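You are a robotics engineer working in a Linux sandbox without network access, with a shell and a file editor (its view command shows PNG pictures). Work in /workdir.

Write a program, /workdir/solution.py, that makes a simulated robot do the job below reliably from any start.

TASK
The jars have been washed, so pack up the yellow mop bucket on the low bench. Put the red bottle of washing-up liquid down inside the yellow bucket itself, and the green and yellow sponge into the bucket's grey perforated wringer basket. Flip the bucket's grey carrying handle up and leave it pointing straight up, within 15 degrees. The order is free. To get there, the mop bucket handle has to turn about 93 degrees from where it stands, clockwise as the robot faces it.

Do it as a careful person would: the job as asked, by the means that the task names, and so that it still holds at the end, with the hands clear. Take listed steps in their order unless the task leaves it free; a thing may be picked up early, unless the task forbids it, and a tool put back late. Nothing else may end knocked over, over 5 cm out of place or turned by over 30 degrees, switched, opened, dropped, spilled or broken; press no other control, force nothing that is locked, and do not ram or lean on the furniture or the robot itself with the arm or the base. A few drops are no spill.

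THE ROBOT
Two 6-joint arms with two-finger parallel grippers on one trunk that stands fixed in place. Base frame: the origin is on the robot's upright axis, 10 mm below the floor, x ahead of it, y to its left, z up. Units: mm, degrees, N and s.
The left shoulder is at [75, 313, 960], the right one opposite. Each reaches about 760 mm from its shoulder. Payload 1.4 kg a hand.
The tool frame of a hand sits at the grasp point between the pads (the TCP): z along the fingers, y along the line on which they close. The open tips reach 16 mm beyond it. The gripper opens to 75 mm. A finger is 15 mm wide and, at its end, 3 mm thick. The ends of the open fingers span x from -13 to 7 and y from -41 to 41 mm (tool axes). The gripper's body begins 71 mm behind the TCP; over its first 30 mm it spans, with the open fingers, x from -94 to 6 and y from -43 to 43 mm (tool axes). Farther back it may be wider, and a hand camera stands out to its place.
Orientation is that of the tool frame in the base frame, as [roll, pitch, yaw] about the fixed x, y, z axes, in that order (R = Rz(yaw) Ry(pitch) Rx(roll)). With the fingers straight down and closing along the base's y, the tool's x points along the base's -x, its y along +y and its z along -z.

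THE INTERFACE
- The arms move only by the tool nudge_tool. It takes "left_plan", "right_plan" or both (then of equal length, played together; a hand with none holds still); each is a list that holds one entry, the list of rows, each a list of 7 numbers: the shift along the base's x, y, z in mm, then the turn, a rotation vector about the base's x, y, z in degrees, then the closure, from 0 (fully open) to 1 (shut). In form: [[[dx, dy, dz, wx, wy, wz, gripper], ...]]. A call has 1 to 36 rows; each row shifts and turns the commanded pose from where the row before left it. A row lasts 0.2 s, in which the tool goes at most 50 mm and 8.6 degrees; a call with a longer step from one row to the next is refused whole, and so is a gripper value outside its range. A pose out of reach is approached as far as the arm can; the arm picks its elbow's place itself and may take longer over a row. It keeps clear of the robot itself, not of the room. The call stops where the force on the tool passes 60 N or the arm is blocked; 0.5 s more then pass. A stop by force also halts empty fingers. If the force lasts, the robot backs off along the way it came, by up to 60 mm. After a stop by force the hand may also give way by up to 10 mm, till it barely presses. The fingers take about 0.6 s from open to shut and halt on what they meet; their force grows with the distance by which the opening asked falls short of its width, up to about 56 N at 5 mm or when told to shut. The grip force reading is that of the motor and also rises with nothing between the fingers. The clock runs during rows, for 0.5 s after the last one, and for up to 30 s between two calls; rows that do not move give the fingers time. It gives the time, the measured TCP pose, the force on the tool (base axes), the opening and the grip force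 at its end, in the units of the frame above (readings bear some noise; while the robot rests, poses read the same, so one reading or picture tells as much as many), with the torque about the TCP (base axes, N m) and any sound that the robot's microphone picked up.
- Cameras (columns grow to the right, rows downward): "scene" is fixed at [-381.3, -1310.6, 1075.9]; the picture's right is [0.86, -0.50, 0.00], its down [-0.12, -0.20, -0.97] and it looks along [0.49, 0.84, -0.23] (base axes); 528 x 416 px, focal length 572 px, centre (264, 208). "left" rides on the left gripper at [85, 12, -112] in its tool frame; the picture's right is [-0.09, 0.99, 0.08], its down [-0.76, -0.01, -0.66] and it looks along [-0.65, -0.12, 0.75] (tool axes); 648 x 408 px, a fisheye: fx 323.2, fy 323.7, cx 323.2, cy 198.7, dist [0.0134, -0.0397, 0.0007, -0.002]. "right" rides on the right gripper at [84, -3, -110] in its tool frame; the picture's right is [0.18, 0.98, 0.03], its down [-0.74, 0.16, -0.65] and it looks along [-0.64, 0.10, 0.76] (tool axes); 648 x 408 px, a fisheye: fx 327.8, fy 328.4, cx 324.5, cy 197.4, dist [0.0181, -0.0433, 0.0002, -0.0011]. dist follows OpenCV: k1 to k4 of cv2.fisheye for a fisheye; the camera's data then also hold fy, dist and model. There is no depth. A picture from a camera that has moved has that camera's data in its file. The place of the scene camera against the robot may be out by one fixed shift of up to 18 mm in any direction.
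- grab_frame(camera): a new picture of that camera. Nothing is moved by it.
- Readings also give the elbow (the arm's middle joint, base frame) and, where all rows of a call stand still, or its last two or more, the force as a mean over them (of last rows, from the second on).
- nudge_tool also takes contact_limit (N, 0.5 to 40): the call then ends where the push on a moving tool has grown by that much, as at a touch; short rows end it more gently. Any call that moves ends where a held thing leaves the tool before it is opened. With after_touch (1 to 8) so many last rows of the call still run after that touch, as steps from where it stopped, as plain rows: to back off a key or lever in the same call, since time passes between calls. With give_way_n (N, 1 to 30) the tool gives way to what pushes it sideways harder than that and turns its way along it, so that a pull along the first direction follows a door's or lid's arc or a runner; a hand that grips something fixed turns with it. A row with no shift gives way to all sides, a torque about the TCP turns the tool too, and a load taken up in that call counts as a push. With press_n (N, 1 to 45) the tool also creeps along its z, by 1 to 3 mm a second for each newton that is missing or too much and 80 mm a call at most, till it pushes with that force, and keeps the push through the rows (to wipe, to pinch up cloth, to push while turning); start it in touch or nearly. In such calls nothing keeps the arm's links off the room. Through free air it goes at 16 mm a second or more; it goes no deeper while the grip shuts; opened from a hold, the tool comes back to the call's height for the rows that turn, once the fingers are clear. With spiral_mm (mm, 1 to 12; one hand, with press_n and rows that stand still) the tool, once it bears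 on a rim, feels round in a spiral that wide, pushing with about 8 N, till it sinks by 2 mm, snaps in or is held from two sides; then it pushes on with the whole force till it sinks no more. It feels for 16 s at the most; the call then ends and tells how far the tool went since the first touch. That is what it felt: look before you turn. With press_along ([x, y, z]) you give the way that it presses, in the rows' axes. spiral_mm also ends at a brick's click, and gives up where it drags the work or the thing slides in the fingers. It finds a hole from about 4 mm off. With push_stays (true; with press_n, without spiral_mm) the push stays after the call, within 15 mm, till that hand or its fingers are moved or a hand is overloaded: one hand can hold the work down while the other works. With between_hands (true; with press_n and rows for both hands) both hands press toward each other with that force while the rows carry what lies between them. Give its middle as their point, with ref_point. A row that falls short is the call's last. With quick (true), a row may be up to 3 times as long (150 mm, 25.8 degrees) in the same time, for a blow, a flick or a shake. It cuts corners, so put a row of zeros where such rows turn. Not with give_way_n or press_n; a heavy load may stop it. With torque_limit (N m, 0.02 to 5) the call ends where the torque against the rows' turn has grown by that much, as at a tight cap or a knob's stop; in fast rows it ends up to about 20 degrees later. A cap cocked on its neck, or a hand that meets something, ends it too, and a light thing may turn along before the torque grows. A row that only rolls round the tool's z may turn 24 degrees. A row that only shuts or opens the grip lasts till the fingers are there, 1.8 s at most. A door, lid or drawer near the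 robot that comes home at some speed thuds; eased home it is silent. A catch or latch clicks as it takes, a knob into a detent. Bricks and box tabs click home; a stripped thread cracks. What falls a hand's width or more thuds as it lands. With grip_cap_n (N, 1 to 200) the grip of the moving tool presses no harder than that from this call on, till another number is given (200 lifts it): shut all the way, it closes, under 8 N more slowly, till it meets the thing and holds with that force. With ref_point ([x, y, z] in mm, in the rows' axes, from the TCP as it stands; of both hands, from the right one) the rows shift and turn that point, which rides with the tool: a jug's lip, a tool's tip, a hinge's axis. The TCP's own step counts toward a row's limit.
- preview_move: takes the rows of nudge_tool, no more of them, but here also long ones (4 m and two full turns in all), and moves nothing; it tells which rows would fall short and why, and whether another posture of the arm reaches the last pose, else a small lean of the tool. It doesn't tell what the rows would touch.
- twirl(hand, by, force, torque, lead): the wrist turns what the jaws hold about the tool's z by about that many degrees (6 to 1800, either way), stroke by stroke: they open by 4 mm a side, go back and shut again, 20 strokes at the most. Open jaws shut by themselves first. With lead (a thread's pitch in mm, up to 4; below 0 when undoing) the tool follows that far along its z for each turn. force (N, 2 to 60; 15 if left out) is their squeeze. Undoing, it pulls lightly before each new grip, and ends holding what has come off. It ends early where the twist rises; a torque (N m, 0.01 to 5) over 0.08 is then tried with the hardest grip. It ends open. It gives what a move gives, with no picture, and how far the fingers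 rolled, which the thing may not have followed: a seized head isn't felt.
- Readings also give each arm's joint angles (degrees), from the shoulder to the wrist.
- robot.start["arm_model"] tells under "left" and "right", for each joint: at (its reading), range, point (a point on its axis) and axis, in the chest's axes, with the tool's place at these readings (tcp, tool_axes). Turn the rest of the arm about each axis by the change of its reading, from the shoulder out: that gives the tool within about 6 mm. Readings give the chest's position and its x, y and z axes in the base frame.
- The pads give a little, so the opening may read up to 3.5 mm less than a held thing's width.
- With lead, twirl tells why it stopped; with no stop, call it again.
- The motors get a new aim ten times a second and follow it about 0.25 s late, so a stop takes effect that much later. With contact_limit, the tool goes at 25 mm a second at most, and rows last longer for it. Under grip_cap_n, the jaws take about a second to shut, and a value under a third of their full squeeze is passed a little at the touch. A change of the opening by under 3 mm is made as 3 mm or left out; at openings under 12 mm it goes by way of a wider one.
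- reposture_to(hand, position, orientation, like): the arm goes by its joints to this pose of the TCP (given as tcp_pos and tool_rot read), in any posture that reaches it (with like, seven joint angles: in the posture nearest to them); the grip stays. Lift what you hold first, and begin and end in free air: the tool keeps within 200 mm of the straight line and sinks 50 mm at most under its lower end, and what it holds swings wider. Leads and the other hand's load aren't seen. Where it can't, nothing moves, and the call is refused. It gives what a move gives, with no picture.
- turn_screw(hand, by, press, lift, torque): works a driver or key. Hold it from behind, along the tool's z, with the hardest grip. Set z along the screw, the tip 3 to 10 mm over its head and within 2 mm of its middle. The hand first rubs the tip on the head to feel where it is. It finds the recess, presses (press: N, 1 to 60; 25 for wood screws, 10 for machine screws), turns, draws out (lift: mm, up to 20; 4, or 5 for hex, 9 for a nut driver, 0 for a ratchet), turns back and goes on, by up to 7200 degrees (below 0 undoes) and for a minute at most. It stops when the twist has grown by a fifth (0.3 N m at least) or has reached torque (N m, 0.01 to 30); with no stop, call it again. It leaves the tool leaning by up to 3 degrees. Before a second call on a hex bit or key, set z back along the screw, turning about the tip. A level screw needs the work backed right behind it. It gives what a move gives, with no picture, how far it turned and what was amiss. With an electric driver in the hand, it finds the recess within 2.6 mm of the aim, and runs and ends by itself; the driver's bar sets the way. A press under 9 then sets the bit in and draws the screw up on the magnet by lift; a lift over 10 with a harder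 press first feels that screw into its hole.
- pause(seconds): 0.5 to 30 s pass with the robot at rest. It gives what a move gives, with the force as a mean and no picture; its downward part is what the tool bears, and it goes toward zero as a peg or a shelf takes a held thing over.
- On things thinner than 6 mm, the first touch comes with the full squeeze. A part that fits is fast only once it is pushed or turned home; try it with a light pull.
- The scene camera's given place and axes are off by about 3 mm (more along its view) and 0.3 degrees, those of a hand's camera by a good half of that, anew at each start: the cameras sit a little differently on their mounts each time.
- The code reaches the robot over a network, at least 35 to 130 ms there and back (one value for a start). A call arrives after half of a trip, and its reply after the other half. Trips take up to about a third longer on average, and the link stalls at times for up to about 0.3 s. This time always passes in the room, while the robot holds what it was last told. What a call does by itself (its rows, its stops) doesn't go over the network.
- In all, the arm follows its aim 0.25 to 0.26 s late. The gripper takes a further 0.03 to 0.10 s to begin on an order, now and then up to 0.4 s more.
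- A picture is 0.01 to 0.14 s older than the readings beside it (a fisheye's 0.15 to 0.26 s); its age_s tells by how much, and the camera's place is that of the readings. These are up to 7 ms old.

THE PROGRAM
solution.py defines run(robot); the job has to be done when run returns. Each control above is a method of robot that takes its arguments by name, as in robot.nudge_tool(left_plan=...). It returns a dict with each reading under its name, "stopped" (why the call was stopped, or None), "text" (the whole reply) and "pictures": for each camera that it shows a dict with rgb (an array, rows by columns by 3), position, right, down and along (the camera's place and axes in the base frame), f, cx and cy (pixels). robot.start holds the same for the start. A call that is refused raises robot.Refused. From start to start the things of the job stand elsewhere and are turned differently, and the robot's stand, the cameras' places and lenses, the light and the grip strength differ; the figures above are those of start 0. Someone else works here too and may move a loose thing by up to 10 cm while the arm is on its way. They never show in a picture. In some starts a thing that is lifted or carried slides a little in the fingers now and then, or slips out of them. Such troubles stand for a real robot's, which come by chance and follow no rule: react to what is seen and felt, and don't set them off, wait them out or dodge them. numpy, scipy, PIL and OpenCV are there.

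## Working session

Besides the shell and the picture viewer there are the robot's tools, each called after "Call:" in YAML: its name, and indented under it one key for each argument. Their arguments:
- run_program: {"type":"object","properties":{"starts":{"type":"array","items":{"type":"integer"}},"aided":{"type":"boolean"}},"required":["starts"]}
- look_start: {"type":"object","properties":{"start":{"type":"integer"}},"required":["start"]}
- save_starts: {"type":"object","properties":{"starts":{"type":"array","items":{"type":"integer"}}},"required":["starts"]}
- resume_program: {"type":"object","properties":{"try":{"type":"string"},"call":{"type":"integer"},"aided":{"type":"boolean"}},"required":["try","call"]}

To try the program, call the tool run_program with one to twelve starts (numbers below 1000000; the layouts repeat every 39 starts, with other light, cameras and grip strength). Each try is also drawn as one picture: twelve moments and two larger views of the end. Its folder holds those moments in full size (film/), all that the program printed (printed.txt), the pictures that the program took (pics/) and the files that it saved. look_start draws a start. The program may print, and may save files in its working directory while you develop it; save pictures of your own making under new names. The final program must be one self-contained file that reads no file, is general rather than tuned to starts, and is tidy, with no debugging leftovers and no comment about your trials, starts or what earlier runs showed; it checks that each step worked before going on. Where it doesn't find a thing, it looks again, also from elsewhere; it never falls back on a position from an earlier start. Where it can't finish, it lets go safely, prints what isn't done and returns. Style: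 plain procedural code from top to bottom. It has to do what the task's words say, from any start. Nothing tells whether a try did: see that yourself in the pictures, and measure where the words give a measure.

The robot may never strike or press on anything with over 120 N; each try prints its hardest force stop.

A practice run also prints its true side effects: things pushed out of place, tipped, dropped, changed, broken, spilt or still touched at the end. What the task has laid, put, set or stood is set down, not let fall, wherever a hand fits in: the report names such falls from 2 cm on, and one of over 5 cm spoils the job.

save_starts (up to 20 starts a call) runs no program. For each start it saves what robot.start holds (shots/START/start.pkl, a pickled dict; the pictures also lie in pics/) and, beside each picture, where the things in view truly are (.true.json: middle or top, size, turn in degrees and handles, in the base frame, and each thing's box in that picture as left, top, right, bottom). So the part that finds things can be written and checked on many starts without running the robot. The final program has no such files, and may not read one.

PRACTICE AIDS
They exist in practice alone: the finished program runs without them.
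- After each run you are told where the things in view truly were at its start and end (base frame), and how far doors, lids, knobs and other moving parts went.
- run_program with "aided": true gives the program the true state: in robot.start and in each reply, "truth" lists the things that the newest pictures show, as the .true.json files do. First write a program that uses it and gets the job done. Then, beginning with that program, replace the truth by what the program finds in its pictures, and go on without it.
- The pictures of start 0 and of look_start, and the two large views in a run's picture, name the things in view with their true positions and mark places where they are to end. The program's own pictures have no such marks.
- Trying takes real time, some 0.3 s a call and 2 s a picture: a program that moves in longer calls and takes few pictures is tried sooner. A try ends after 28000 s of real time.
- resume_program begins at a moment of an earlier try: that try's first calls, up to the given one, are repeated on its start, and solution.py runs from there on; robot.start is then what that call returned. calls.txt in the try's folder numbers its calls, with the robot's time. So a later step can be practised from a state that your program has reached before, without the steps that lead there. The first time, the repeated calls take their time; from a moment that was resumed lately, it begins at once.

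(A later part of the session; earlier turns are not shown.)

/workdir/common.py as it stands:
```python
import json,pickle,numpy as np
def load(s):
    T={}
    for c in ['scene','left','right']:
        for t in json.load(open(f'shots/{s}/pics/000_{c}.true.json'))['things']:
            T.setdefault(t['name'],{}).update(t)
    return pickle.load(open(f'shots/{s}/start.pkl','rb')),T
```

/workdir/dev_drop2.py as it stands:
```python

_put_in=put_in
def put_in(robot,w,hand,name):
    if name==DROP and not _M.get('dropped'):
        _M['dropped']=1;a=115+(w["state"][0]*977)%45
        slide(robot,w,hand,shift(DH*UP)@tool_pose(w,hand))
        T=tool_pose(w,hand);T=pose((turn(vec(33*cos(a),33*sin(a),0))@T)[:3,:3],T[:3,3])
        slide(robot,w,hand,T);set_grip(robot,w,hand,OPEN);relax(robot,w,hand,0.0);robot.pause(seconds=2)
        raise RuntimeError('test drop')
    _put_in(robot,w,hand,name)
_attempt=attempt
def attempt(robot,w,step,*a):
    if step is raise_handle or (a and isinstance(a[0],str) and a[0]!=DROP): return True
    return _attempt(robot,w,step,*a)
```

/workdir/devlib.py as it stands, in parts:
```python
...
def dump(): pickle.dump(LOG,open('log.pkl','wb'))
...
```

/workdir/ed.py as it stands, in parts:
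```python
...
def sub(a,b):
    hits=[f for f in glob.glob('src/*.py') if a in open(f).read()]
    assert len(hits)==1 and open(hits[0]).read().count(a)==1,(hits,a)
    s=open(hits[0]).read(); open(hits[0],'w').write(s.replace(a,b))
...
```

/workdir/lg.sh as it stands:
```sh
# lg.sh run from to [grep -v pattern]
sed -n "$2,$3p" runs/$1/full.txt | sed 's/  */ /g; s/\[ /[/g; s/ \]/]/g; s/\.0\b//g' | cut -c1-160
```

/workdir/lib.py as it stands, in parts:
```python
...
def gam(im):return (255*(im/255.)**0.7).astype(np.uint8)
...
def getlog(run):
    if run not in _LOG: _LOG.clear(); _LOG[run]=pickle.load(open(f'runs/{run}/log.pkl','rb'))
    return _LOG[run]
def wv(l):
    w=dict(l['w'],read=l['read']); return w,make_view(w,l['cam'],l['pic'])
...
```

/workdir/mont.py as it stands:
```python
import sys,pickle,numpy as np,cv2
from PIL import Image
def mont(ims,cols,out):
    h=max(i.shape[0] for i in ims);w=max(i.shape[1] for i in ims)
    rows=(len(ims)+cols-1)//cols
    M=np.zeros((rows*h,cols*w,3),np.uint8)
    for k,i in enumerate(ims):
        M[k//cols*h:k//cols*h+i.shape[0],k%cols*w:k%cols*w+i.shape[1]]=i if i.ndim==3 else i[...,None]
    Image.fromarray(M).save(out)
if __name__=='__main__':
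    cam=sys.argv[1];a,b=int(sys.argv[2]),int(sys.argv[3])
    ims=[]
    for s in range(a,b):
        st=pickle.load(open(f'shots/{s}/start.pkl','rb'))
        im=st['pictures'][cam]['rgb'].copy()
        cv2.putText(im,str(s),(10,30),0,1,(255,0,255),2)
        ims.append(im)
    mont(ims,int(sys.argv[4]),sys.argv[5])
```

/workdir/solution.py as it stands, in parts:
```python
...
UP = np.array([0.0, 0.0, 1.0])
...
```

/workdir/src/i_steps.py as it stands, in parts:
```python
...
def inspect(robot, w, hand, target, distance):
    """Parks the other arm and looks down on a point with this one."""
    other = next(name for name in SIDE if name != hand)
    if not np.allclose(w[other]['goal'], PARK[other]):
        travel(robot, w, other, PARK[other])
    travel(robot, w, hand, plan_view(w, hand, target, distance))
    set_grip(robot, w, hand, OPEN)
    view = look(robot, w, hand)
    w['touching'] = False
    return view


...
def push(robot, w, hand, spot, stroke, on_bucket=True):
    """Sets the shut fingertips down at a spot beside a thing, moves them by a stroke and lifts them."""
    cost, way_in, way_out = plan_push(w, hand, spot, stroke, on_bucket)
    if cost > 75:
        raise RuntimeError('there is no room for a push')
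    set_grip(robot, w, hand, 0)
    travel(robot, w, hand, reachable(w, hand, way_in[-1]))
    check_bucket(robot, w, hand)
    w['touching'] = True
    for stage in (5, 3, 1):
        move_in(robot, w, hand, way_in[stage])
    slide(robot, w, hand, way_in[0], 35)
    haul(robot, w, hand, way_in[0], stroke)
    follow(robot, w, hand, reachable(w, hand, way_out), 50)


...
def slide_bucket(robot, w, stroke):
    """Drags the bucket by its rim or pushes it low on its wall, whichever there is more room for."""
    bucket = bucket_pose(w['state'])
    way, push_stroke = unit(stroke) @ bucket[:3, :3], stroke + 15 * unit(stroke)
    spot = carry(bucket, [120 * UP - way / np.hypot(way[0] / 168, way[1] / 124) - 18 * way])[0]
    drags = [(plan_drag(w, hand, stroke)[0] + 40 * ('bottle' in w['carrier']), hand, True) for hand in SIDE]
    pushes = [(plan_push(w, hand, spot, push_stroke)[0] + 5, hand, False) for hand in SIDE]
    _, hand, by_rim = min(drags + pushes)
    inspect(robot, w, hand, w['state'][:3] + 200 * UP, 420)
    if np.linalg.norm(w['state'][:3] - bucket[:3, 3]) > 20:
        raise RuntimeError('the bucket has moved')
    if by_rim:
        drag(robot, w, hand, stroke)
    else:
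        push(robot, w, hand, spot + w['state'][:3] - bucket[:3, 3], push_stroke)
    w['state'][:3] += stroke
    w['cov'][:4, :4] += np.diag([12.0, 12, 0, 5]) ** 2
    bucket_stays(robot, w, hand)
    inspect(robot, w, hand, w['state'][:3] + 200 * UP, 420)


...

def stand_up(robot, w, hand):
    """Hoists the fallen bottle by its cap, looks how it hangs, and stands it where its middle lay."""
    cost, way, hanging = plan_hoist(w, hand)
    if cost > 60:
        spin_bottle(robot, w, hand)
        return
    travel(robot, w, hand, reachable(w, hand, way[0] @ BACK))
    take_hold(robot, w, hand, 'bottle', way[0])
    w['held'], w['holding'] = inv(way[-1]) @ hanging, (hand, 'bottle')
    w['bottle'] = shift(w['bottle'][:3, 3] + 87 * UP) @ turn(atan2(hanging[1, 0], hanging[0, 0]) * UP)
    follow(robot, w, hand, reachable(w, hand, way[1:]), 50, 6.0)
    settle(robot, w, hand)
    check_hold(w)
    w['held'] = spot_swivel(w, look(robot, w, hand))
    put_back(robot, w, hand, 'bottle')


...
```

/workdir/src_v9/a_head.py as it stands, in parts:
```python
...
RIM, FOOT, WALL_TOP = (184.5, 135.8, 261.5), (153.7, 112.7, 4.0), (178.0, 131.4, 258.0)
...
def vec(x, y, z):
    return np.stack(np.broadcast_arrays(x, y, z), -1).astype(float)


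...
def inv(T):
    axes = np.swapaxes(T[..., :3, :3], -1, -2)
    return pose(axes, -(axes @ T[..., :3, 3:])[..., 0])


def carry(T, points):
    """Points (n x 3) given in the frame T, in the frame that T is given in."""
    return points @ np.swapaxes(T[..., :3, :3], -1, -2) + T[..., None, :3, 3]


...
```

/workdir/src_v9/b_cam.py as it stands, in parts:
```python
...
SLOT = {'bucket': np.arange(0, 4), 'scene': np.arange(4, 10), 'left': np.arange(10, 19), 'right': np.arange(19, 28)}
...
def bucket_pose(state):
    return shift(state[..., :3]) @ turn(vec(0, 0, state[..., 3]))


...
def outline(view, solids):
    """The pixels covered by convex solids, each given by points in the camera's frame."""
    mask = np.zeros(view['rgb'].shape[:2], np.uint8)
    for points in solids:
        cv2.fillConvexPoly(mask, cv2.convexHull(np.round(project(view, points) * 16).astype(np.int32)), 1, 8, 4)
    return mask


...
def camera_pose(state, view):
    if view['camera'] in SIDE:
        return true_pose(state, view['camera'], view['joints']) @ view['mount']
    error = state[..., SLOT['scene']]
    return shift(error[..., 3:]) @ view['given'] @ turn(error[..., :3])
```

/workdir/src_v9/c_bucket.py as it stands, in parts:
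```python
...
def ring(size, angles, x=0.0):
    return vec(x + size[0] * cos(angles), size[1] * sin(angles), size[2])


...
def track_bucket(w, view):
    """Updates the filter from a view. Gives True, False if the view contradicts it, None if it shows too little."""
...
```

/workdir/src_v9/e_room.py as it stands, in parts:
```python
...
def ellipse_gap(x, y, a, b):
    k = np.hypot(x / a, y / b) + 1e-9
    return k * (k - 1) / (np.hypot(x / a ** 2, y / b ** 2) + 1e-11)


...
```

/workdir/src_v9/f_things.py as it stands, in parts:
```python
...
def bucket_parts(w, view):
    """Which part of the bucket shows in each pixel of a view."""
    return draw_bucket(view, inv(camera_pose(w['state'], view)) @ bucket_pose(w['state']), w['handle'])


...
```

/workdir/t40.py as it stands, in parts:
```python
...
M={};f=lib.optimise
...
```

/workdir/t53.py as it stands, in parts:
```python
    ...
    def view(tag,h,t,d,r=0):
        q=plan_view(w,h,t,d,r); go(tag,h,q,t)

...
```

```bash
cd /workdir && cat sp.sh; for r in 056_start2040 056_start7813; do echo == $r; grep -n "Mishap\|standup\|push\|SEARCH\|spot bottle\|drawn\|swivel" runs/$r/full.txt | sed 's/  */ /g; s/\[ /[/g; s/ \]/]/g; s/\.0\b//g' | cut -c1-150 | head -44; done
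```

```text
# sp.sh run pattern count : log from first match, brief
n=$(grep -n "$2" runs/$1/full.txt | head -1 | cut -d: -f1); sh lg.sh $1 $n 9999 | sed 's/ B \[.*//; s/ c[0-9]* t[0-9]*\]/]/; s/\. / /g; s/\.\]/]/g' | grep -v -E "${4:-NONE}" | head -$3
== 056_start2040
3:[6 c11 t24] spot bottle left [-5.5 6.8 0.3] dyaw 1 tilt 0/0 0.39 B [-1. 0.8 -2.7] [543, 94] 93
7:[11 c23 t71] spot bottle left [-5.2 4.2 2.1] dyaw 10 tilt 0/0 -0.01 B [1.4 4.4 -0.9] [543, 94] 93
10:[11 c23 t71] push left [drag] 0 [-0. 0. -0. 0.]
11:[11 c23 t71] push right [drag] 0 [0. -0. -0. 3.]
12:[11 c23 t71] push left [-186. 0. 120.] 660 [16.5 58.8 -87.2 2.8 0.1]
13:[11 c23 t71] push right [-186. 0. 120.] 1255 [5.1 54. 109.3 1.6 0.4]
14:[12 c25 t86] push left [drag] 0 [0. 0. -0. 0.]
25:drawn [-30. 0.2 0.] [-24.8 -3.4 0.4] 180 B [-0.4 4.7 -1.1] [519, 90] 93
26:[21 c47 t119] spot bottle left [-3.3 3.6 1.9] dyaw 5 tilt 0/0 0.29 B [-0.7 4.6 -1.1] [519, 90] 93
38:Mishap: test drop
40:[29 c80 t197] spot bottle left None 0.72 B [0.1 5.3 -0.5] [519, 90] 93
41:[30 c82 t203] spot bottle left [-4.3 8.8 2.3] dyaw 2 tilt 90/90 0.81 B [0.2 5.1 -0.7] [519, 90] 93
42:[31 c84 t211] spot bottle left [-2.2 9.3 2.] dyaw 2 tilt 90/90 0.73 B [0.9 5.1 -1.] [519, 90] 93
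43:[31 c84 t211] standup left 112 [-17. 0. 95. -0.] 444
44:[31 c84 t211] push left [189. -227. 28.] 1 [-23.3 5.9 -15.7 1.1 0.]
45:[31 c84 t211] standup left 1 [181. 0. -56. -0.] 381
46:[31 c84 t211] push left [92. -147. 28.] 1 [-28.4 11.8 -28.2 0. -0.1]
47:[31 c84 t211] standup left 451 [5. -0. 95. -1.] 463
48:[31 c84 t211] push left [189. -227. 28.] 1 [-23.3 5.9 -15.7 1.1 0.]
49:[33 c89 t224] mv push l lag [-0.2 -0.2 1.1] w 0 39.3 B [0.1 4.7 -0.9] [519, 90] 93
50:[33 c90 t226] mv push l lag [-0.1 0.9 -1.4] w 0 39.5 B [0.1 4.7 -0.9] [519, 90] 93
51:[33 c91 t228] mv push l lag [-2.2 -0.5 -2.5] w 0 39.5 B [0.1 4.7 -0.9] [519, 90] 93
52:[33 c95 t234] mv push l lag [1.4 0.6 0.8] w 0 39.3 B [0.1 4.7 -0.9] [519, 90] 93
53:[33 c96 t239] mv push l lag [-8.6 0.4 -0.1] w 0 39.5 B [0.1 4.7 -0.9] [519, 90] 93
54:[33 c97 t240] mv push l lag [-8.9 0.5 -0.4] w 0 38.9 B [0.1 4.7 -0.9] [519, 90] 93
55:[33 c98 t247] fl push l lag [-2.4 0.4 -0.1] w 0 39.1 B [0.1 4.7 -0.9] [519, 90] 93
56:[35 c102 t254] spot bottle left [-5.5 5.2 2.] dyaw 1 tilt 90/90 0.75 B [0.1 4. -1.] [519, 90] 93
57:[35 c102 t254] standup left 0 [181. -0. -42. -0.] 358
62:SEARCH 38 True [16.5 -47.7 -0.2 -2.2] B [0.6 4.4 -1.2] [535, 42] 93
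63:[38 c114 t284] swivel [0.4 -31.8 0.1] 0.62 [0.9 3.3 -4.6] dyaw 0 tilt 53/54
69:[41 c127 t318] spot bottle left [-4.4 6. 0.8] dyaw 2 tilt 0/0 -0.28 B [0.3 4.2 -1.2] [536, 41] 93
72:[41 c127 t318] push left [drag] 0 [-0. 0. 0. 0.]
73:[41 c127 t318] push right [drag] 0 [-0. -0. -0. 0.]
74:[41 c127 t318] push left [-186. 0. 120.] 711 [15.4 56.5 -92.8 7.6 -0.1]
75:[41 c127 t318] push right [-186. 0. 120.] 1072 [12.4 55.9 -83. 1.8 0.1]
76:[42 c129 t332] push left [drag] 0 [-0. 0. -0. 0.]
87:drawn [-30. 1. 0.] [-52.5 -7.1 0.4] 179 B [0.7 3.3 -1.1] [508, 38] 93
88:[51 c151 t364] spot bottle left [-3.2 5.9 0.9] dyaw 3 tilt 0/0 0.22 B [0.5 3.4 -1.1] [508, 38] 93
111:[67 c206 t466] push left [drag] 14 [30. -0. 2. 45.]
112:[67 c206 t466] push right [drag] 47 [-65. 0. -1. 45.]
113:[67 c206 t466] push left [181. 32. 120.] 92 [31. 5.4 12.7 0.1 0.3]
114:[67 c206 t466] push right [181. 32. 120.] 20 [24.5 61.7 115. 15.4 0.2]
115:[68 c209 t484] push right [181. 32. 120.] 20 [24.6 62.1 115. 14.4 0.2]
116:[70 c215 t499] mv push r lag [-1. 0.7 -1.4] w 0 42.7 B [0.4 2.4 -1.2] [508, 38] 93
== 056_start7813
3:[6 c10 t23] spot bottle left [-2.4 6.6 -0.2] dyaw 4 tilt 0/0 0.24 B [6.4 -2.3 -3.2] [524, 76] 93
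7:[12 c23 t72] spot bottle left [7.4 -1.6 0.9] dyaw -1 tilt 0/0 0.18 B [10.2 -0.2 -2.1] [524, 76] 93
19:Mishap: test drop
21:[20 c51 t142] spot bottle left [10.9 1.8 1.6] dyaw 1 tilt 90/90 0.89 B [12.3 -0. -1.4] [524, 76] 93
22:[21 c53 t145] spot bottle left [8.4 -2.2 1.6] dyaw 1 tilt 90/90 0.96 B [12.3 -0. -1.4] [524, 76] 93
23:[21 c53 t145] standup left 481 [180. 13. -95. 16.] 505
24:[21 c53 t145] push left [-140. 193. 28.] 11 [-33.5 40.3 -43.7 26.2 0.1]
25:[21 c53 t145] standup left 2 [172. 9. -72. 2.] 444
26:[21 c53 t145] push left [-80. 82. 28.] 110 [-18. 48.5 -45.2 0. -0.1]
27:[21 c53 t145] standup left 681 [162. -32. -95. -1.] 520
28:[21 c53 t145] push left [-140. 193. 28.] 11 [-33.5 40.3 -43.7 26.2 0.1]
29:[23 c58 t159] mv push l lag [-1.6 -0.1 -0.1] w 0 46.2 B [11.7 1.1 -1.2] [524, 76] 93
30:[23 c59 t162] mv push l lag [-1.7 0.1 -1.3] w 0 45.7 B [11.7 1.1 -1.2] [524, 76] 93
31:[23 c60 t164] mv push l lag [-2.8 0.9 -2.5] w 0 46.1 B [11.7 1.1 -1.2] [524, 76] 93
32:[23 c64 t170] mv push l lag [0.3 0.9 0.1] w 0 45.7 B [11.7 1.1 -1.2] [524, 76] 93
33:[23 c65 t176] mv push l lag [-17.7 2.4 -10.4] w 0 46.2 B [-29.3 48.1 -1.2] [565, 29] 93
34:[23 c66 t177] mv push l lag [-16.9 2.5 -9.3] w 0 45.7 B [-32.3 53.1 -1.2] [568, 24] 93
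35:[23 c67 t185] fl push l lag [-1.4 0.7 -0.7] w 0 46 B [-32.3 53.1 -1.2] [568, 24] 93
36:[27 c73 t194] spot bottle left [8.9 -5.4 2.] dyaw -1 tilt 90/90 0.98 B [-31.9 51.9 -1.] [568, 24] 93
37:[27 c73 t194] standup left 194 [168. 44. -91. 15.] 478
38:[27 c73 t194] push left [-120. 105. 28.] 182 [-14.4 27.1 -99.3 35.7 0.1]
39:[27 c73 t194] standup left 16 [-5. -10. 63. -7.] 403
40:[27 c73 t194] push left [-8. 47. 28.] 209 [-14.1 40.4 -110.2 0. -0.1]
41:[27 c73 t194] standup left 719 [177. 11. -95. 20.] 529
42:[27 c73 t194] push left [-120. 105. 28.] 182 [-14.4 27.1 -99.3 35.7 0.1]
43:Mishap: there is no room for a push
44:SEARCH 30 True [44.4 -51.8 0. 5.5] B [12.4 0.1 -1.] [568, 24] 93
45:[31 c78 t208] spot bottle left [8.6 0.3 2.] dyaw 1 tilt 90/90 0.96 B [13. 0.1 -1.] [568, 24] 93
46:[32 c80 t214] spot bottle left [6. 0.2 2.] dyaw 1 tilt 90/90 0.97 B [12. -1.4 -1.] [568, 24] 93
47:[32 c80 t214] standup left 26 [168. 7. -87. -1.] 472
52:[34 c91 t244] swivel [1.3 -16. 3.8] 0.55 [11.5 0. -10.7] dyaw -3 tilt 36/23
58:[39 c104 t270] spot bottle left [-10.7 26.1 2.1] dyaw 1 tilt 0/0 0.56 B [-12.2 27.1 -0.9] [603, -3] 93
59:[40 c106 t272] spot bottle left [-7.9 25.4 2.1] dyaw 1 tilt 0/0 0.73 B [-9.4 24.7 -0.9] [603, -3] 93
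```

```bash
cd /workdir && export OMP_NUM_THREADS=1 OPENBLAS_NUM_THREADS=1 && sed -n '/^def track_bucket/,/^def spot_handle/p' src/c_bucket.py | head -90; python - <<'E' 2>&1 | tail
from lib import *
L=getlog('056_start7813')
for i in range(23,31):
    w,v=wv(L[i]);print(i,L[i]['tag'],L[i]['cam'],track_bucket(w,v))
E
```

```text
def track_bucket(w, view):
    """Updates the filter from a view. Gives True, False if the view contradicts it, None if it shows too little."""
    drift = np.zeros(len(w['state']))
    drift[SLOT['bucket']], drift[SLOT[view['camera']]] = (0.7, 0.7, 0, 0.15), DRIFT[view['camera']]
    tight, loose = (fit_bucket(view, w['state'], w['cov'] + np.diag(slack * drift) ** 2, w['handle'], reaches)
                    for slack, reaches in ((1, REACHES[3:]), (5, REACHES)))
    fit = loose if loose['hits'] > 1.15 * tight['hits'] + 3 else tight
    if fit['hits'] >= 25 and fit['share'] > 0.5 and fit['surprise'] < 30:
        w['state'], w['cov'] = fit['state'], fit['cov']
        return True
    return None if tight['expected'] < 45 else False
23 c57 check_bucket/bucket_stays scene True
24 c68 free_hands scene False
25 c69 free_hands left None
26 c70 free_hands right True
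27 c73 find_thing/inspect left None
28 c74 free_hands scene False
29 c75 free_hands left False
30 c76 free_hands right False
```

```bash
cd /workdir && sed -n '1,/^def track_bucket/p' src/c_bucket.py | sed -n '/^def outline/,$p' | head -90
```

```text
(no output)
```

```bash
cd /workdir && export OMP_NUM_THREADS=1 OPENBLAS_NUM_THREADS=1 && sed -n '/^def fit_bucket/,/^def track_bucket/p' src/c_bucket.py | head -100; grep -n "^DRIFT\|^REACHES" -A1 src/a_head.py; python - <<'E' 2>&1 | tail
from lib import *
import lib
L=getlog('056_start7813')
ff=lib.fit_bucket
def g(*a):
    r=ff(*a);print({k:np.round(r[k],2) for k in('hits','share','surprise','expected')},(r['state']-a[1])[:4].round(1),(r['state']-a[1])[SLOT['right']].round(1));return r
lib.fit_bucket=g
for i in (24,26,30):
    w,v=wv(L[i]);print(i,L[i]['tag'],L[i]['cam'],track_bucket(w,v))
E
```

```text
def fit_bucket(view, state, cov, angle, reaches):
    """One update of the filter. Gives the new state and covariance, and how well the picture bears them out."""
    used = np.r_[SLOT['bucket'], SLOT[view['camera']]]
    nudges = np.vstack([np.zeros(len(state)), 1e-3 * np.eye(len(state))[used]])
    prior, new = np.linalg.inv(cov), state.copy()
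    for reach in reaches:
        in_camera = inv(camera_pose(new, view)) @ bucket_pose(new)
        points, edges, across, expected = match_edges(view, in_camera, angle, reach)
        distance = np.linalg.norm(carry(in_camera, points), axis=1)
        scale = np.maximum(max(reach / 4, 0.7), 0.55 * view['f'] / distance)
        for _ in range(4):
            in_camera = inv(camera_pose(new + nudges, view)) @ bucket_pose(new + nudges)
            miss = ((project(view, carry(in_camera, points)) - edges) * across).sum(-1)
            slope = np.zeros((len(state), len(points)))
            slope[used] = (miss[1:] - miss[0]) / 1e-3
            weight = 0.25 / (scale ** 2 + miss[0] ** 2)
            information = prior + (slope * weight) @ slope.T
            new -= np.linalg.solve(information, slope @ (weight * miss[0]) + prior @ (new - state))
    hits = int((abs(miss[0]) < 1.6 * scale).sum())
    return {'state': new, 'cov': np.linalg.inv(information), 'hits': hits, 'share': hits / max(expected, 1),
            'expected': expected, 'surprise': (new - state) @ prior @ (new - state)}


def guess_buckets(view, state):
    """The few places and turns of the bucket that best explain the yellow in a picture."""
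    grid = np.stack(np.meshgrid(np.arange(200, 800, 18), np.arange(-400, 620, 18), [state[2]],
                                np.arange(0, 360, 20)), -1).reshape(-1, 4).astype(float)
    inside = np.vstack([ring((170, 122, 262), np.linspace(95, 265, 9)), ring((125, 95, 262), [135, 180, 225]),
                        ring((135, 95, 30), np.arange(0, 360, 72))])
    basket = ring((75, 75, 290), np.arange(0, 360, 60), BASKET_X)
    around = ring((210, 160, 285), np.arange(0, 360, 30))
    in_camera, score = inv(camera_pose(state, view)) @ bucket_pose(grid), 0
    evidence = cv2.GaussianBlur((np.clip(3 * view['yellow'] - 1, 0, 1) - 0.4) * view['free'], (0, 0), 2)
    for points, weight in ((inside, 1.3), (basket, -0.6), (around, -0.7)):
        score = score + weight * sample(evidence, project(view, carry(in_camera, points)), 0).mean(1)
    guesses = []
    for _ in range(3):
        guesses.append(grid[score.argmax()])
        apart = grid - guesses[-1]
        score[(np.hypot(apart[:, 0], apart[:, 1]) < 80) & (cos(apart[:, 3]) > 0.7)] = -np.inf
    return guesses


def search_bucket(w, views):
    """Finds the bucket anew, wherever it stands, as the guess that all the views bear out best."""
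    best = (0, None)
    for first in views:
        for guess in [w['state'][:4], *guess_buckets(first, w['state'])]:
            fit = {'state': np.r_[guess, w['state'][4:]], 'cov': w['cov'].copy()}
            fit['cov'][:4, :4] += np.diag([60.0, 60, 0, 25]) ** 2
            merit = 0
            for view in sorted(views, key=lambda v: v is not first):
                better = fit_bucket(view, fit['state'], fit['cov'], w['handle'], REACHES)
                if better['hits'] >= 30 and better['share'] > 0.5:
                    fit, merit = better, merit + better['hits'] * better['share'] - better['surprise']
                elif view is first:
                    break
            best = max(best, (merit, fit), key=lambda entry: entry[0])
    if best[0] < 50:
        return False
    w['state'], w['cov'] = best[1]['state'], best[1]['cov']
    return True


def track_bucket(w, view):
{'hits': np.int64(21), 'share': np.float64(0.15), 'surprise': np.float64(0.47), 'expected': np.int64(143)} [ 0.  -0.8 -0.  -0.1] [-0.  -0.   0.  -0.   0.   0.  -0.1 -0.  -0. ]
{'hits': np.int64(26), 'share': np.float64(0.18), 'surprise': np.float64(2.45), 'expected': np.int64(143)} [ 3.4 -4.3  0.  -0.4] [-0.  -0.   0.  -0.   0.   0.  -0.1 -0.  -0. ]
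24 c68 free_hands scene False
{'hits': np.int64(9), 'share': np.float64(0.22), 'surprise': np.float64(0.03), 'expected': np.int64(41)} [ 0.1  0.  -0.   0. ] [-0.  0. -0. -0.  0. -0. -0.  0.  0.]
{'hits': np.int64(31), 'share': np.float64(0.56), 'surprise': np.float64(8.89), 'expected': np.int64(55)} [ 0.4 -1.3  0.1 -0.1] [ 0.4  0.1  0.3  2.3 -3.5 -0.6 -0.4  1.   0.1]
26 c70 free_hands right True
{'hits': np.int64(27), 'share': np.float64(0.5), 'surprise': np.float64(0.16), 'expected': np.int64(54)} [ 0.1 -0.1  0.  -0. ] [ 0.  -0.   0.  -0.1 -0.  -0.3 -0.1  0.1 -0.1]
{'hits': np.int64(27), 'share': np.float64(0.49), 'surprise': np.float64(0.16), 'expected': np.int64(55)} [ 0.2 -0.1  0.  -0. ] [ 0.1 -0.1 -0.  -0.3 -0.1 -0.6 -0.2  0.1 -0.2]
30 c76 free_hands right False
```

```bash
cd /workdir && export OMP_NUM_THREADS=1 OPENBLAS_NUM_THREADS=1 && cat > t86.py <<'E'
from lib import *
import lib
from multiprocessing import Pool
R=sorted(glob.glob('runs/048*/log.pkl')+glob.glob('runs/05[45]*/log.pkl'))
ff=lib.fit_bucket
def one(f):
    L=pickle.load(open(f,'rb'));M=[];out=[];rows=[]
    lib.fit_bucket=lambda *a:(lambda r:(M.append(r),r)[1])(ff(*a))
    for i,l in enumerate(L):
        if i<3 or 'set_grip' in l['tag'] or '_grip' in l['tag']: continue
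        w,v=wv(l);M.clear();r=track_bucket(w,v);t,o=M;lo=o['hits']>1.15*t['hits']+3
        rows.append((i,l['cam'][0],r,(o if lo else t)['hits']))
        if r and lo and o['hits']<45: out.append(f"weak{i}{l['cam'][0]} {t['hits']}/{t['expected']}>{o['hits']}/{o['expected']} s{o['surprise']:.0f} {l['tag'].split('/')[-1]}")
    for k,x in enumerate(rows):
        if x[2] is False: out.append('F'+' '.join(f'{a}{b}:{c}:{d}' for a,b,c,d in rows[k:k+(3 if x[1]=='s' else 2)]))
    return f[5:-8],len(rows),out
for r in Pool(2).map(one,R): print(*r)
E
time python t86.py 2>&1 | cut -c1-330 | tail -30
```

```text
048_start2040 55 []
048_start2052 47 []
048_start2053 51 ['F17l:False:30 18s:True:133']
048_start2054 56 ['weak11r 19/23>25/26 s1 inspect', 'F30s:False:57 31l:None:5 32r:True:69', 'F33s:False:62 34l:None:4 35r:True:69', 'F40l:False:38 41s:True:106', 'F56r:False:112 57s:True:130']
048_start2055 50 []
048_start2056 53 []
048_start2058 61 ['weak25l 13/45>28/45 s1 bucket_stays']
048_start2059 61 []
048_start2060 47 []
048_start2061 85 ['weak52l 32/70>44/81 s1 bucket_stays', 'weak59r 15/38>38/74 s5 pick_up', 'F68r:False:19 69s:True:177', 'F72r:False:22 73s:True:180', 'F74r:False:26 75s:True:179']
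048_start2062 85 ['weak67l 29/39>37/37 s1 inspect', 'weak74l 12/74>42/74 s3 bucket_stays', 'F71l:False:29 72s:True:132', 'F93r:False:21 94s:True:130']
048_start2063 49 ['F15l:False:31 16s:True:136', 'F20l:False:24 21s:True:136']
054_start7826 56 ['F10s:False:76 11l:None:9 12r:True:60', 'F22s:False:4 23l:False:6 24r:None:0', 'F23l:False:6 24r:None:0', 'F58s:False:69 59l:None:13 60r:None:5']
054_start7827 77 ['F45r:False:23 46s:True:184', 'F59l:False:60 60s:False:22', 'F60s:False:22 61s:True:134 62s:True:173']
054_start7833 118 ['weak41r 3/21>26/27 s2 inspect', 'weak83r 5/25>33/34 s2 inspect', 'weak91r 19/43>28/39 s1 pick_up', 'F34s:False:94 35l:True:41 36r:True:54', 'F67r:False:24 68s:True:181', 'F84r:False:22 85s:True:180', 'F86r:False:18 87s:True:180', 'F101r:False:35 102s:True:180']
055_start65 51 ['weak11r 24/34>34/34 s1 inspect', 'F36l:False:43 37s:True:98']
055_start72 88 ['weak31r 10/32>32/32 s1 inspect', 'weak62r 2/58>37/56 s3 pick_up', 'F34s:False:64 35l:True:64 36r:None:18', 'F38s:False:71 39l:True:64 40r:None:22', 'F46s:False:82 47l:True:37 48r:True:26', 'F71r:False:20 72s:True:171', 'F75r:False:17 76s:True:169', 'F77r:False:21 78s:True:162']
055_start7813 76 ['F17l:False:24 18s:False:68', 'F18s:False:68 19s:True:72 20l:True:68', 'F21s:False:69 22l:True:61 23r:None:0', 'F29s:False:63 30l:None:12 31r:True:41', 'F33s:False:64 34l:None:14 35r:True:43', 'F37s:False:66 38l:None:12 39r:None:22', 'F41s:False:63 42l:None:12 43r:None:2', 'F48s:False:64 49l:None:14 50r:True:67
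055_start7826 83 ['F10s:False:75 11l:None:9 12r:True:53', 'F48r:False:22 49s:True:163']
055_start7827 50 []
055_start7833 60 ['F20s:False:95 21l:True:87 22r:True:55', 'F51r:False:26 52s:True:175']
real	1m45.057s
user	2m52.234s
sys	0m2.748s
```

```bash
cd /workdir && export OMP_NUM_THREADS=1 OPENBLAS_NUM_THREADS=1 && python - <<'E'
from ed import *
s=open('src/i_steps.py').read()
assert s.count("inspect(robot, w, hand, w['state'][:3] + 200 * UP, 420)")==2
open('src/i_steps.py','w').write(s.replace("inspect(robot, w, hand, w['state'][:3] + 200 * UP, 420)","inspect_bucket(robot, w, hand)"))
sub("""    w['touching'] = False
    return view
""","""    if view['tracked'] is not None:
        w['touching'] = False
    return view


def inspect_bucket(robot, w, hand):
    inspect(robot, w, hand, w['state'][:3] + 200 * UP, 420)
""")
sub("""        stand_up(robot, w, hand)
        return False""","""        w['touching'] = True
        stand_up(robot, w, hand)
        inspect_bucket(robot, w, hand)
        return False""")
E
sed -i 's/a=115+(w\["state"\]\[0\]\*977)%45/a=95+(w["state"][0]*977)%25/' dev_drop2.py && sh mk.sh && printf "\nDROP='bottle';DH=-30\n" >> solution.py && cat dev_drop2.py >> solution.py && python -c "import ast;ast.parse(open('solution.py').read())" && awk 'length>120' src/*.py; grep -n "inspect_bucket" src/*.py | wc -l
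```

```text
4
```

Call:
run_program:
  starts: [2040,2049,7813,2063]
  aided: true

```text
start 2040: the program ran to its end; ended at 571 s after 205 calls; force stops 0; side effects: washing up liquid on the floor; picture: runs/057_start2040/film.png
truly, at the start (base frame, mm): washing-up liquid middle [342.0, 364.0, 495.0], turned 151.0 degrees; sponge middle [396.0, -144.0, 399.0]; mop bucket top [479.0, 94.0, 540.0], turned 179.0 degrees; mop bucket handle middle [545.0, 186.0, 624.0], turned to 93.0 degrees (shut 93.0, open -93.0)
truly, at the end (base frame, mm): washing-up liquid middle [185.0, 643.0, 25.0], turned -63.0 degrees; sponge middle [396.0, -144.0, 399.0]; mop bucket handle middle [522.0, 181.0, 624.0], turned to 93.0 degrees (shut 93.0, open -93.0); jar lid middle [510.0, -564.0, 800.0], turned -40.0 degrees
truly, parts that move: mop bucket handle turns from 93 (shut) to -93 (open) degrees: 93 at the start, 93 to 93 on the way, 93 at the end
! 63 heard: thud, thud
Mishap: test drop
Mishap: the bottle is not to be seen on the bench
Mishap: the bottle is not to be seen on the bench
Mishap: the bottle is not to be seen on the bench
Mishap: the bottle is not to be seen on the bench
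Mishap: the bottle is not to be seen on the bench
Not done: putting the bottle in.

start 2049: the program ran to its end; ended at 131 s after 53 calls; force stops 0; side effects: washing up liquid was dropped, not set down; washing-up liquid was let fall 6 cm into its place; picture: runs/057_start2049/film.png
truly, at the start (base frame, mm): washing-up liquid middle [397.0, 406.0, 499.0], turned 65.0 degrees; mop bucket top [431.0, 176.0, 390.0], turned -16.0 degrees; sponge middle [558.0, -81.0, 403.0]; mop bucket top [580.0, 133.0, 543.0], turned -16.0 degrees; mop bucket handle middle [492.0, 62.0, 628.0], turned to 93.0 degrees (shut 93.0, open -93.0); mop bucket middle [518.0, 151.0, 531.0], turned -16.0 degrees
truly, at the end (base frame, mm): washing-up liquid middle [456.0, 361.0, 411.0], turned 66.0 degrees; mop bucket top [431.0, 176.0, 390.0], turned -16.0 degrees; sponge middle [558.0, -81.0, 403.0]; mop bucket top [580.0, 133.0, 543.0], turned -16.0 degrees; mop bucket handle middle [492.0, 62.0, 628.0], turned to 93.0 degrees (shut 93.0, open -93.0); jar lid middle [528.0, -507.0, 803.0], turned -107.0 degrees
truly, parts that move: mop bucket handle turns from 93 (shut) to -93 (open) degrees: 93 at the start, 93 to 93 on the way, 93 at the end
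Mishap: test drop
Done: the bucket is packed and its handle is up.

start 7813: the program ran to its end; ended at 774 s after 304 calls; force stops 0; side effects: washing up liquid was dropped, not set down; washing-up liquid was let fall 7 cm into its place; picture: runs/057_start7813/film.png
truly, at the start (base frame, mm): washing-up liquid middle [429.0, 295.0, 497.0], turned 115.0 degrees; mop bucket top [434.0, 70.0, 389.0], turned 4.0 degrees; sponge middle [458.0, -137.0, 401.0]; mop bucket top [588.0, 80.0, 542.0], turned 4.0 degrees; mop bucket handle middle [530.0, -16.0, 626.0], turned to 93.0 degrees (shut 93.0, open -93.0); mop bucket middle [524.0, 76.0, 530.0], turned 4.0 degrees
truly, at the end (base frame, mm): washing-up liquid middle [503.0, 216.0, 410.0], turned -105.0 degrees; mop bucket top [437.0, 49.0, 389.0], turned 7.0 degrees; sponge middle [458.0, -137.0, 401.0]; mop bucket top [591.0, 68.0, 542.0], turned 7.0 degrees; mop bucket handle middle [539.0, -32.0, 626.0], turned to 93.0 degrees (shut 93.0, open -93.0)
truly, parts that move: mop bucket handle turns from 93 (shut) to -93 (open) degrees: 93 at the start, 93 to 93 on the way, 93 at the end
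Mishap: test drop
Not done: putting the bottle in.

start 2063: the program ran to its end; ended at 573 s after 182 calls; force stops 0; side effects: washing up liquid on the floor; washing up liquid was dropped, not set down; washing-up liquid was let fall 47 cm into its place; picture: runs/057_start2063/film.png
truly, at the start (base frame, mm): washing-up liquid middle [478.0, 335.0, 499.0], turned -55.0 degrees; mop bucket top [554.0, -18.0, 391.0], turned 89.0 degrees; sponge middle [447.0, -293.0, 403.0]; mop bucket top [556.0, 137.0, 544.0], turned 89.0 degrees; mop bucket handle middle [648.0, 71.0, 628.0], turned to 93.0 degrees (shut 93.0, open -93.0)
truly, at the end (base frame, mm): washing-up liquid middle [210.0, 395.0, 29.0], turned 82.0 degrees; sponge middle [447.0, -293.0, 403.0]; mop bucket top [556.0, 137.0, 544.0], turned 89.0 degrees; mop bucket handle middle [648.0, 71.0, 628.0], turned to 93.0 degrees (shut 93.0, open -93.0); jar lid middle [587.0, -606.0, 804.0], turned -131.0 degrees
truly, parts that move: mop bucket handle turns from 93 (shut) to -93 (open) degrees: 93 at the start, 93 to 93 on the way, 93 at the end
! 39 heard: thud
Mishap: test drop
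Mishap: the bottle is not to be seen on the bench
Mishap: the bottle is not to be seen on the bench
Mishap: the bottle is not to be seen on the bench
Mishap: the bottle is not to be seen on the bench
Mishap: the bottle is not to be seen on the bench
Not done: putting the bottle in.
```

```bash
cd /workdir && export OMP_NUM_THREADS=1 OPENBLAS_NUM_THREADS=1 && sed -n '/^def shows_packed/,/^def sponge_comes/p' src/f_things.py | head -40; for r in 057_start2049 057_start2040; do echo == $r; grep -n "Mishap\|standup\|thud\|packed\|grip take" runs/$r/full.txt | sed 's/  */ /g; s/\[ /[/g; s/ \]/]/g; s/\.0\b//g' | cut -c1-110 | head -5; done; echo == 7813;  grep -n "Mishap\|standup\|SEARCH\|swivel" runs/057_start7813/full.txt | sed 's/  */ /g; s/\[ /[/g; s/ \]/]/g; s/\.0\b//g' | awk '{print $1,$4,$6,$NF}' | tr '\n' ';' | cut -c1-1200; echo; python - <<'E'
from lib import *
L=getlog('057_start2049')
print([(i,l['tag']) for i,l in enumerate(L)][-8:])
E
```

```text
def shows_packed(w, view, name):
    """Tells if the sponge's colours show inside the basket, or the bottle's or its cap's inside the bucket itself."""
    in_camera = inv(camera_pose(w['state'], view)) @ bucket_pose(w['state'])
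    rim, x, part, size = (BASKET_RIM, BASKET_X, 5, 18) if name == 'sponge' else (WALL_TOP, 0, 2, 10)
    inside = outline(view, [carry(in_camera, ring(rim, np.arange(0, 360, 10), x))]) * (bucket_parts(w, view) == part)
    inside = cv2.erode(inside, np.ones((5, 5))) * view['free'] > 0
    if name == 'sponge':
        shows = (view['sponge'] > 0.08) | (view['yellow'] > 0.4)
    else:
        red, light = (view[key] - np.median(view[key][inside].tolist() or [0]) for key in ('bottle', 'light'))
        shows = (red > 0.18) | (view['yellow'] < 0.4) & (light > 0)
    pixels = int(size * view['f'] / np.linalg.norm(carry(in_camera, vec([x], 0, 200)))) + 1
    disc = cv2.getStructuringElement(cv2.MORPH_ELLIPSE, (pixels, pixels))
    return bool(view['tracked'] and cv2.erode((shows & inside).astype(np.uint8), disc).any())


def spot_jar(w, views):
    """The middle of the big jar's foot, from its dark outline and its bright lid, or None if it is out of view."""
    grid = vec(*np.meshgrid(np.arange(200, 900, 8), np.arange(-850, 100, 8)), w['state'][2]).reshape(-1, 3)
    grid, score = grid[np.linalg.norm(grid - w['state'][:3], axis=1) > 330, None], 0
    z = np.linspace(0, 320, 14)
    r = np.interp(z, *JAR)
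    radii, heights, dark = np.r_[r, r, [JAR[1][-1]] * 24], np.r_[z, z, [JAR[0][-1]] * 24], np.r_[[1] * 28, [-1] * 24]
    for view in views:
        eye = camera_pose(w['state'], view)
        x, y, height = np.moveaxis(eye[:3, 3] - grid, -1, 0)
        spread = np.degrees(np.arccos(np.clip((r + np.gradient(r, z) * (height - z)) / np.hypot(x, y), -1, 1)))
        angles = atan2(y, x) + np.c_[spread, -spread, np.tile(np.arange(0, 360, 15), (len(grid), 1))]
        light = np.where(view['free'] > 0, view['light'], np.nan)
        inner, outer = (project(view, carry(inv(eye), grid + vec(size * cos(angles), size * sin(angles), heights)))
                        for size in (radii - 9, radii + 9))
        inner, outer = sample(light, np.clip([inner, outer], 0, np.subtract(light.shape[::-1], 1)), 0)
        score = score + np.nansum(np.clip(dark * (outer - inner), -0.25, 0.25) - 0.06, axis=1)
    return grid[score.argmax(), 0] if score.max() > 0 else None


def spot_handle(w, views):
    """The angle from upright at which a smooth grey bar with two edges shows best, and how clearly."""
    angles, score = np.arange(-93, 93.1, 1.0), 0
    frames = bucket_pose(w['state']) @ handle_frame(angles)
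== 057_start2049
14:[15 c32 t95] grip take_hold l lag [-0.4 -0.2 -1.4] w 30.2 57.9 B [6.6 -2.8 0.7] [518, 151] 93
19:Mishap: test drop
20:[17 c44 t121] packed bottle True [-123.9 186.6 24.9] 90 B [7.1 -3.1 0.1] [518, 151] 93
21:Done: the bucket is packed and its handle is up.
== 057_start2040
33:[24 c58 t145] grip take_hold l lag [0.1 -0.8 -1.5] w 30 54.9 B [0.1 4.1 -1.] [521, 88] 93
37:! 63 heard: thud, thud
39:Mishap: test drop
40:[28 c74 t188] packed bottle False [338.2 -549.7 -357.2] 90 B [1. 4.6 -0.8] [521, 88] 93
54:Mishap: the bottle is not to be seen on the bench
== 7813
19:Mishap:   drop;24:[24 standup 623 448;26:[24 standup 130 434;28:[24 standup 244 411;38:[31 standup 613 450;40:[31 standup 81 433;42:[31 standup 255 416;52:[36 standup 627 446;54:[36 standup 94 433;56:[36 standup 246 408;66:[41 standup 672 443;68:[41 standup 114 434;70:[41 standup 250 402;80:[46 standup 641 445;82:[46 standup 84 432;84:[46 standup 248 406;94:[51 standup 639 443;96:[51 standup 68 430;98:[51 standup 248 405;108:[56 standup 676 439;110:[56 standup 108 432;112:[56 standup 242 395;122:[61 standup 612 447;124:[61 standup 31 428;126:[61 standup 257 415;136:[66 standup 662 442;138:[66 standup 74 432;140:[66 standup 250 402;150:[71 standup 620 444;152:[71 standup 53 430;154:[71 standup 244 407;164:[76 standup 627 446;166:[76 standup 55 431;168:[76 standup 244 409;178:[81 standup 641 446;180:[81 standup 70 433;182:[81 standup 246 408;192:[86 standup 636 443;194:[86 standup 72 432;196:[86 standup 247 404;

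[(17, 'c44 is_packed/inspect'), (18, 'c45 free_hands'), (19, 'c46 free_hands'), (20, 'c47 free_hands'), (21, 'c48 free_hands'), (22, 'c49 free_hands'), (23, 'c50 free_hands'), (24, 'c51 free_hands')]
```

```bash
cd /workdir && export OMP_NUM_THREADS=1 OPENBLAS_NUM_THREADS=1 && cat > t87.py <<'E'
from lib import *
def parts(w,view):
    in_camera = inv(camera_pose(w['state'], view)) @ bucket_pose(w['state'])
    inside = outline(view, [carry(in_camera, ring(WALL_TOP, np.arange(0, 360, 10), 0))]) * (bucket_parts(w, view) == 2)
    inside = cv2.erode(inside, np.ones((5, 5))) * view['free'] > 0
    red, light = (view[key] - np.median(view[key][inside].tolist() or [0]) for key in ('bottle', 'light'))
    return inside,(red>.18)&inside,(view['yellow']<.4)&(light>0)&inside
if __name__=='__main__':
    ims=[]
    l=getlog('057_start2049')[17];w,v=wv(l);print(track_bucket(w,v));i,r,c=parts(w,v)
    im=gam(l['pic']['rgb']);o=im.copy();o[i]=o[i]*.7;o[r]=(255,0,255);o[c]=(0,0,255)
    L=getlog('057_start7813');print([(k,L[k]['tag'][-18:]) for k in range(29,37)])
    from PIL import Image
    Image.fromarray(np.vstack([np.hstack([im,o]),np.hstack([gam(L[31]['pic']['rgb']),gam(L[36]['pic']['rgb'])])])).save('v/a.png')
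E
python t87.py 2>&1 | tail -3
```

```text
True
[(29, 'ect_bucket/inspect'), (30, 'c75 free_hands'), (31, 'find_thing/inspect'), (32, 'ucket/bucket_stays'), (33, 'ucket/bucket_stays'), (34, 'ect_bucket/inspect'), (35, 'c92 free_hands'), (36, 'find_thing/inspect')]
```

View /workdir/v/a.png

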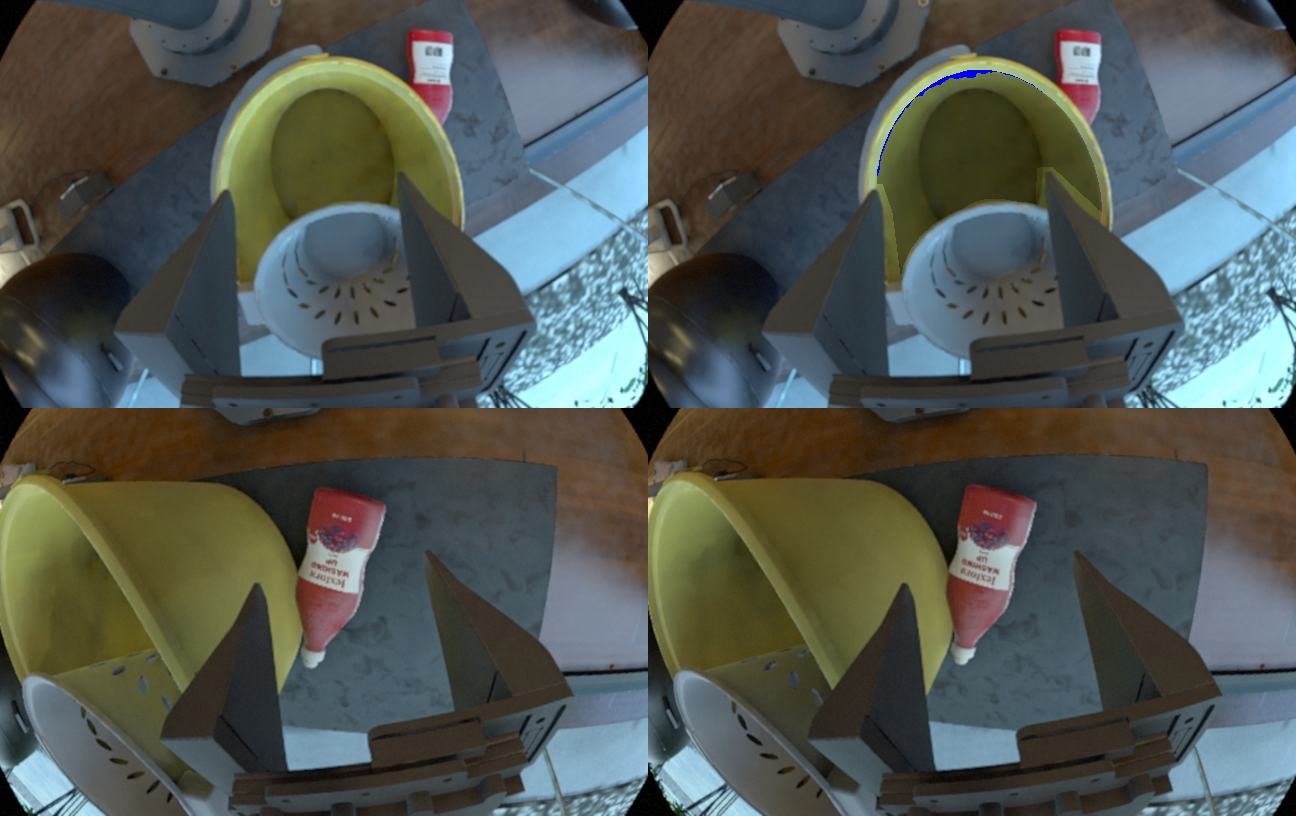

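```bash
cd /workdir && export OMP_NUM_THREADS=1 OPENBLAS_NUM_THREADS=1 && grep -n "def tint" -A5 t74.py | cut -c1-220; cat > t88.py <<'E'
from lib import *
from multiprocessing import Pool
R=sorted(glob.glob('runs/04*/log.pkl')+glob.glob('runs/05*/log.pkl')+glob.glob('runs/03[6-9]*/log.pkl'))
def one(f):
    L=pickle.load(open(f,'rb'));out=[]
    for k,l in enumerate(L):
        if not any(t in l['tag'] for t in('is_packed','calibrate','inspect_bucket','slide_bucket/inspect','swing_handle/inspect')): continue
        try: w,v=wv(l);t=l['truth']['washing-up liquid']
        except Exception: continue
        if not track_bucket(w,v): continue
        x,y,z=carry(inv(bucket_pose(w['state'])),np.array([t['centre']]))[0];isin=ellipse_gap(x,y,*RIM[:2])<-20 and z>0
        in_camera = inv(camera_pose(w['state'], v)) @ bucket_pose(w['state'])
        inside = outline(v, [carry(in_camera, ring(WALL_TOP, np.arange(0, 360, 10), 0))]) * (bucket_parts(w, v) == 2)
        inside = cv2.erode(inside, np.ones((5, 5))) * v['free'] > 0
        if not inside.any(): continue
        red, light,yel = (v[key] - np.median(v[key][inside]) for key in ('bottle', 'light','yellow'))
        mm=np.linalg.norm(carry(in_camera, vec([0], 0, 200)))/v['f']
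        D=lambda m:(2*cv2.distanceTransform((m&inside).astype(np.uint8),cv2.DIST_L2,5).max()-1)*mm
        r=red>.18
        out.append((f[5:-8],k,'is_packed' in l['tag'],isin,t['tilt'],[D(r),D(red>.12)]+[D(r|(v['yellow']<a)&(light>0)) for a in(.4,.3,.2,.1)]))
    return out
X=sum(Pool(2).map(one,R),[]);pickle.dump(X,open('sv/packed.pkl','wb'))
np.set_printoptions(precision=0)
P=np.array([x[5] for x in X if x[3] and x[2]]);A=np.array([x[5] for x in X if x[3]]);N=np.array([x[5] for x in X if not x[3]])
print('pos',len(P));print(np.sort(P,0)[[0,1,2,4,8,16]]);print('allpos',len(A));print(np.sort(A,0)[[0,2,8,16]]);print('neg',len(N));print(np.sort(N,0)[::-1][[0,1,2,4,8]])
E
time python t88.py 2>&1 | tail -22
```

```text
8:def tint(l,j):
9-    if seed:
10-        g=np.random.default_rng(seed*1000+j);im=l['pic']['rgb']*np.exp(g.normal(0,.04,3)+g.normal(0,.2))
11-        l['pic']=dict(l['pic'],rgb=np.clip(im+g.normal(0,g.uniform(0,3),im.shape),0,255).astype(np.uint8))
12-def one(j):
13-    f,r,k=D[j];l=pickle.load(open(f,'rb'));tint(l,j);w,v=wv(l);track_bucket(w,v);M={};ff=lib.fit_thing
pos 115
[[-2. -2. -1. -1. -1. -1.]
 [-2. -2. -1. -1. -1. -1.]
 [-1. -1. -1. -1. -1. -1.]
 [-1. -1. -1. -1. -1. -1.]
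 [-1. -1. -1. -1. -1. -1.]
 [-1. -1.  1.  1. -1. -1.]]
allpos 252
[[-2. -2. -1. -1. -1. -1.]
 [-1. -1. -1. -1. -1. -1.]
 [-1. -1. -1. -1. -1. -1.]
 [-1. -1.  1.  1. -1. -1.]]
neg 546
[[ 1. 36. 10.  9.  9.  8.]
 [ 1. 30.  9.  8.  8.  7.]
 [-1. 28.  9.  8.  7.  6.]
 [-1. 10.  9.  7.  6.  5.]
 [-1.  7.  7.  6.  4.  4.]]
real	1m8.997s
user	1m56.583s
sys	0m5.965s
```

```bash
cd /workdir && export OMP_NUM_THREADS=1 OPENBLAS_NUM_THREADS=1 && sed -i "s/'is_packed' in l\['tag'\],isin/'is_packed' in l['tag'] and list(l['w'].get('carrier') or [0])[-1]=='bottle',isin/" t88.py && cat >> t88.py <<'E'
for x in sorted([x for x in X if x[3] and x[2]],key=lambda x:x[5][2])[:14]: print(x[0],x[1],x[4],np.array(x[5]))
E
python t88.py 2>&1 | grep -v "^ \[\|^\[\[" | tail -22
```

```text
pos 72
allpos 252
neg 546
043_start2040 26 90 [-1. -1. -1. -1. -1. -1.]
043_start2040 27 90 [-1. -1.  1. -1. -1. -1.]
043_start2040 28 90 [5. 5. 5. 5. 5. 5.]
041_start88 59 0 [14. 16. 15. 14. 14. 14.]
050_start3910 26 0 [ 3.  5. 15. 14. 13. 12.]
039_start88 36 0 [14. 16. 15. 14. 14. 14.]
042_start88 36 0 [14. 14. 16. 15. 14. 14.]
039_start127 36 0 [16. 17. 16. 16. 16. 16.]
041_start127 37 0 [16. 17. 16. 16. 16. 16.]
036_start89 25 0 [15. 16. 16. 15. 15. 15.]
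039_start49 35 0 [ 5.  5. 16. 15. 14. 13.]
043_start2045 36 0 [18. 20. 18. 18. 18. 18.]
036_start83 35 0 [-1. -1. 19. 19. 13. 12.]
056_start2040 66 0 [13. 15. 21. 21. 21. 21.]
```

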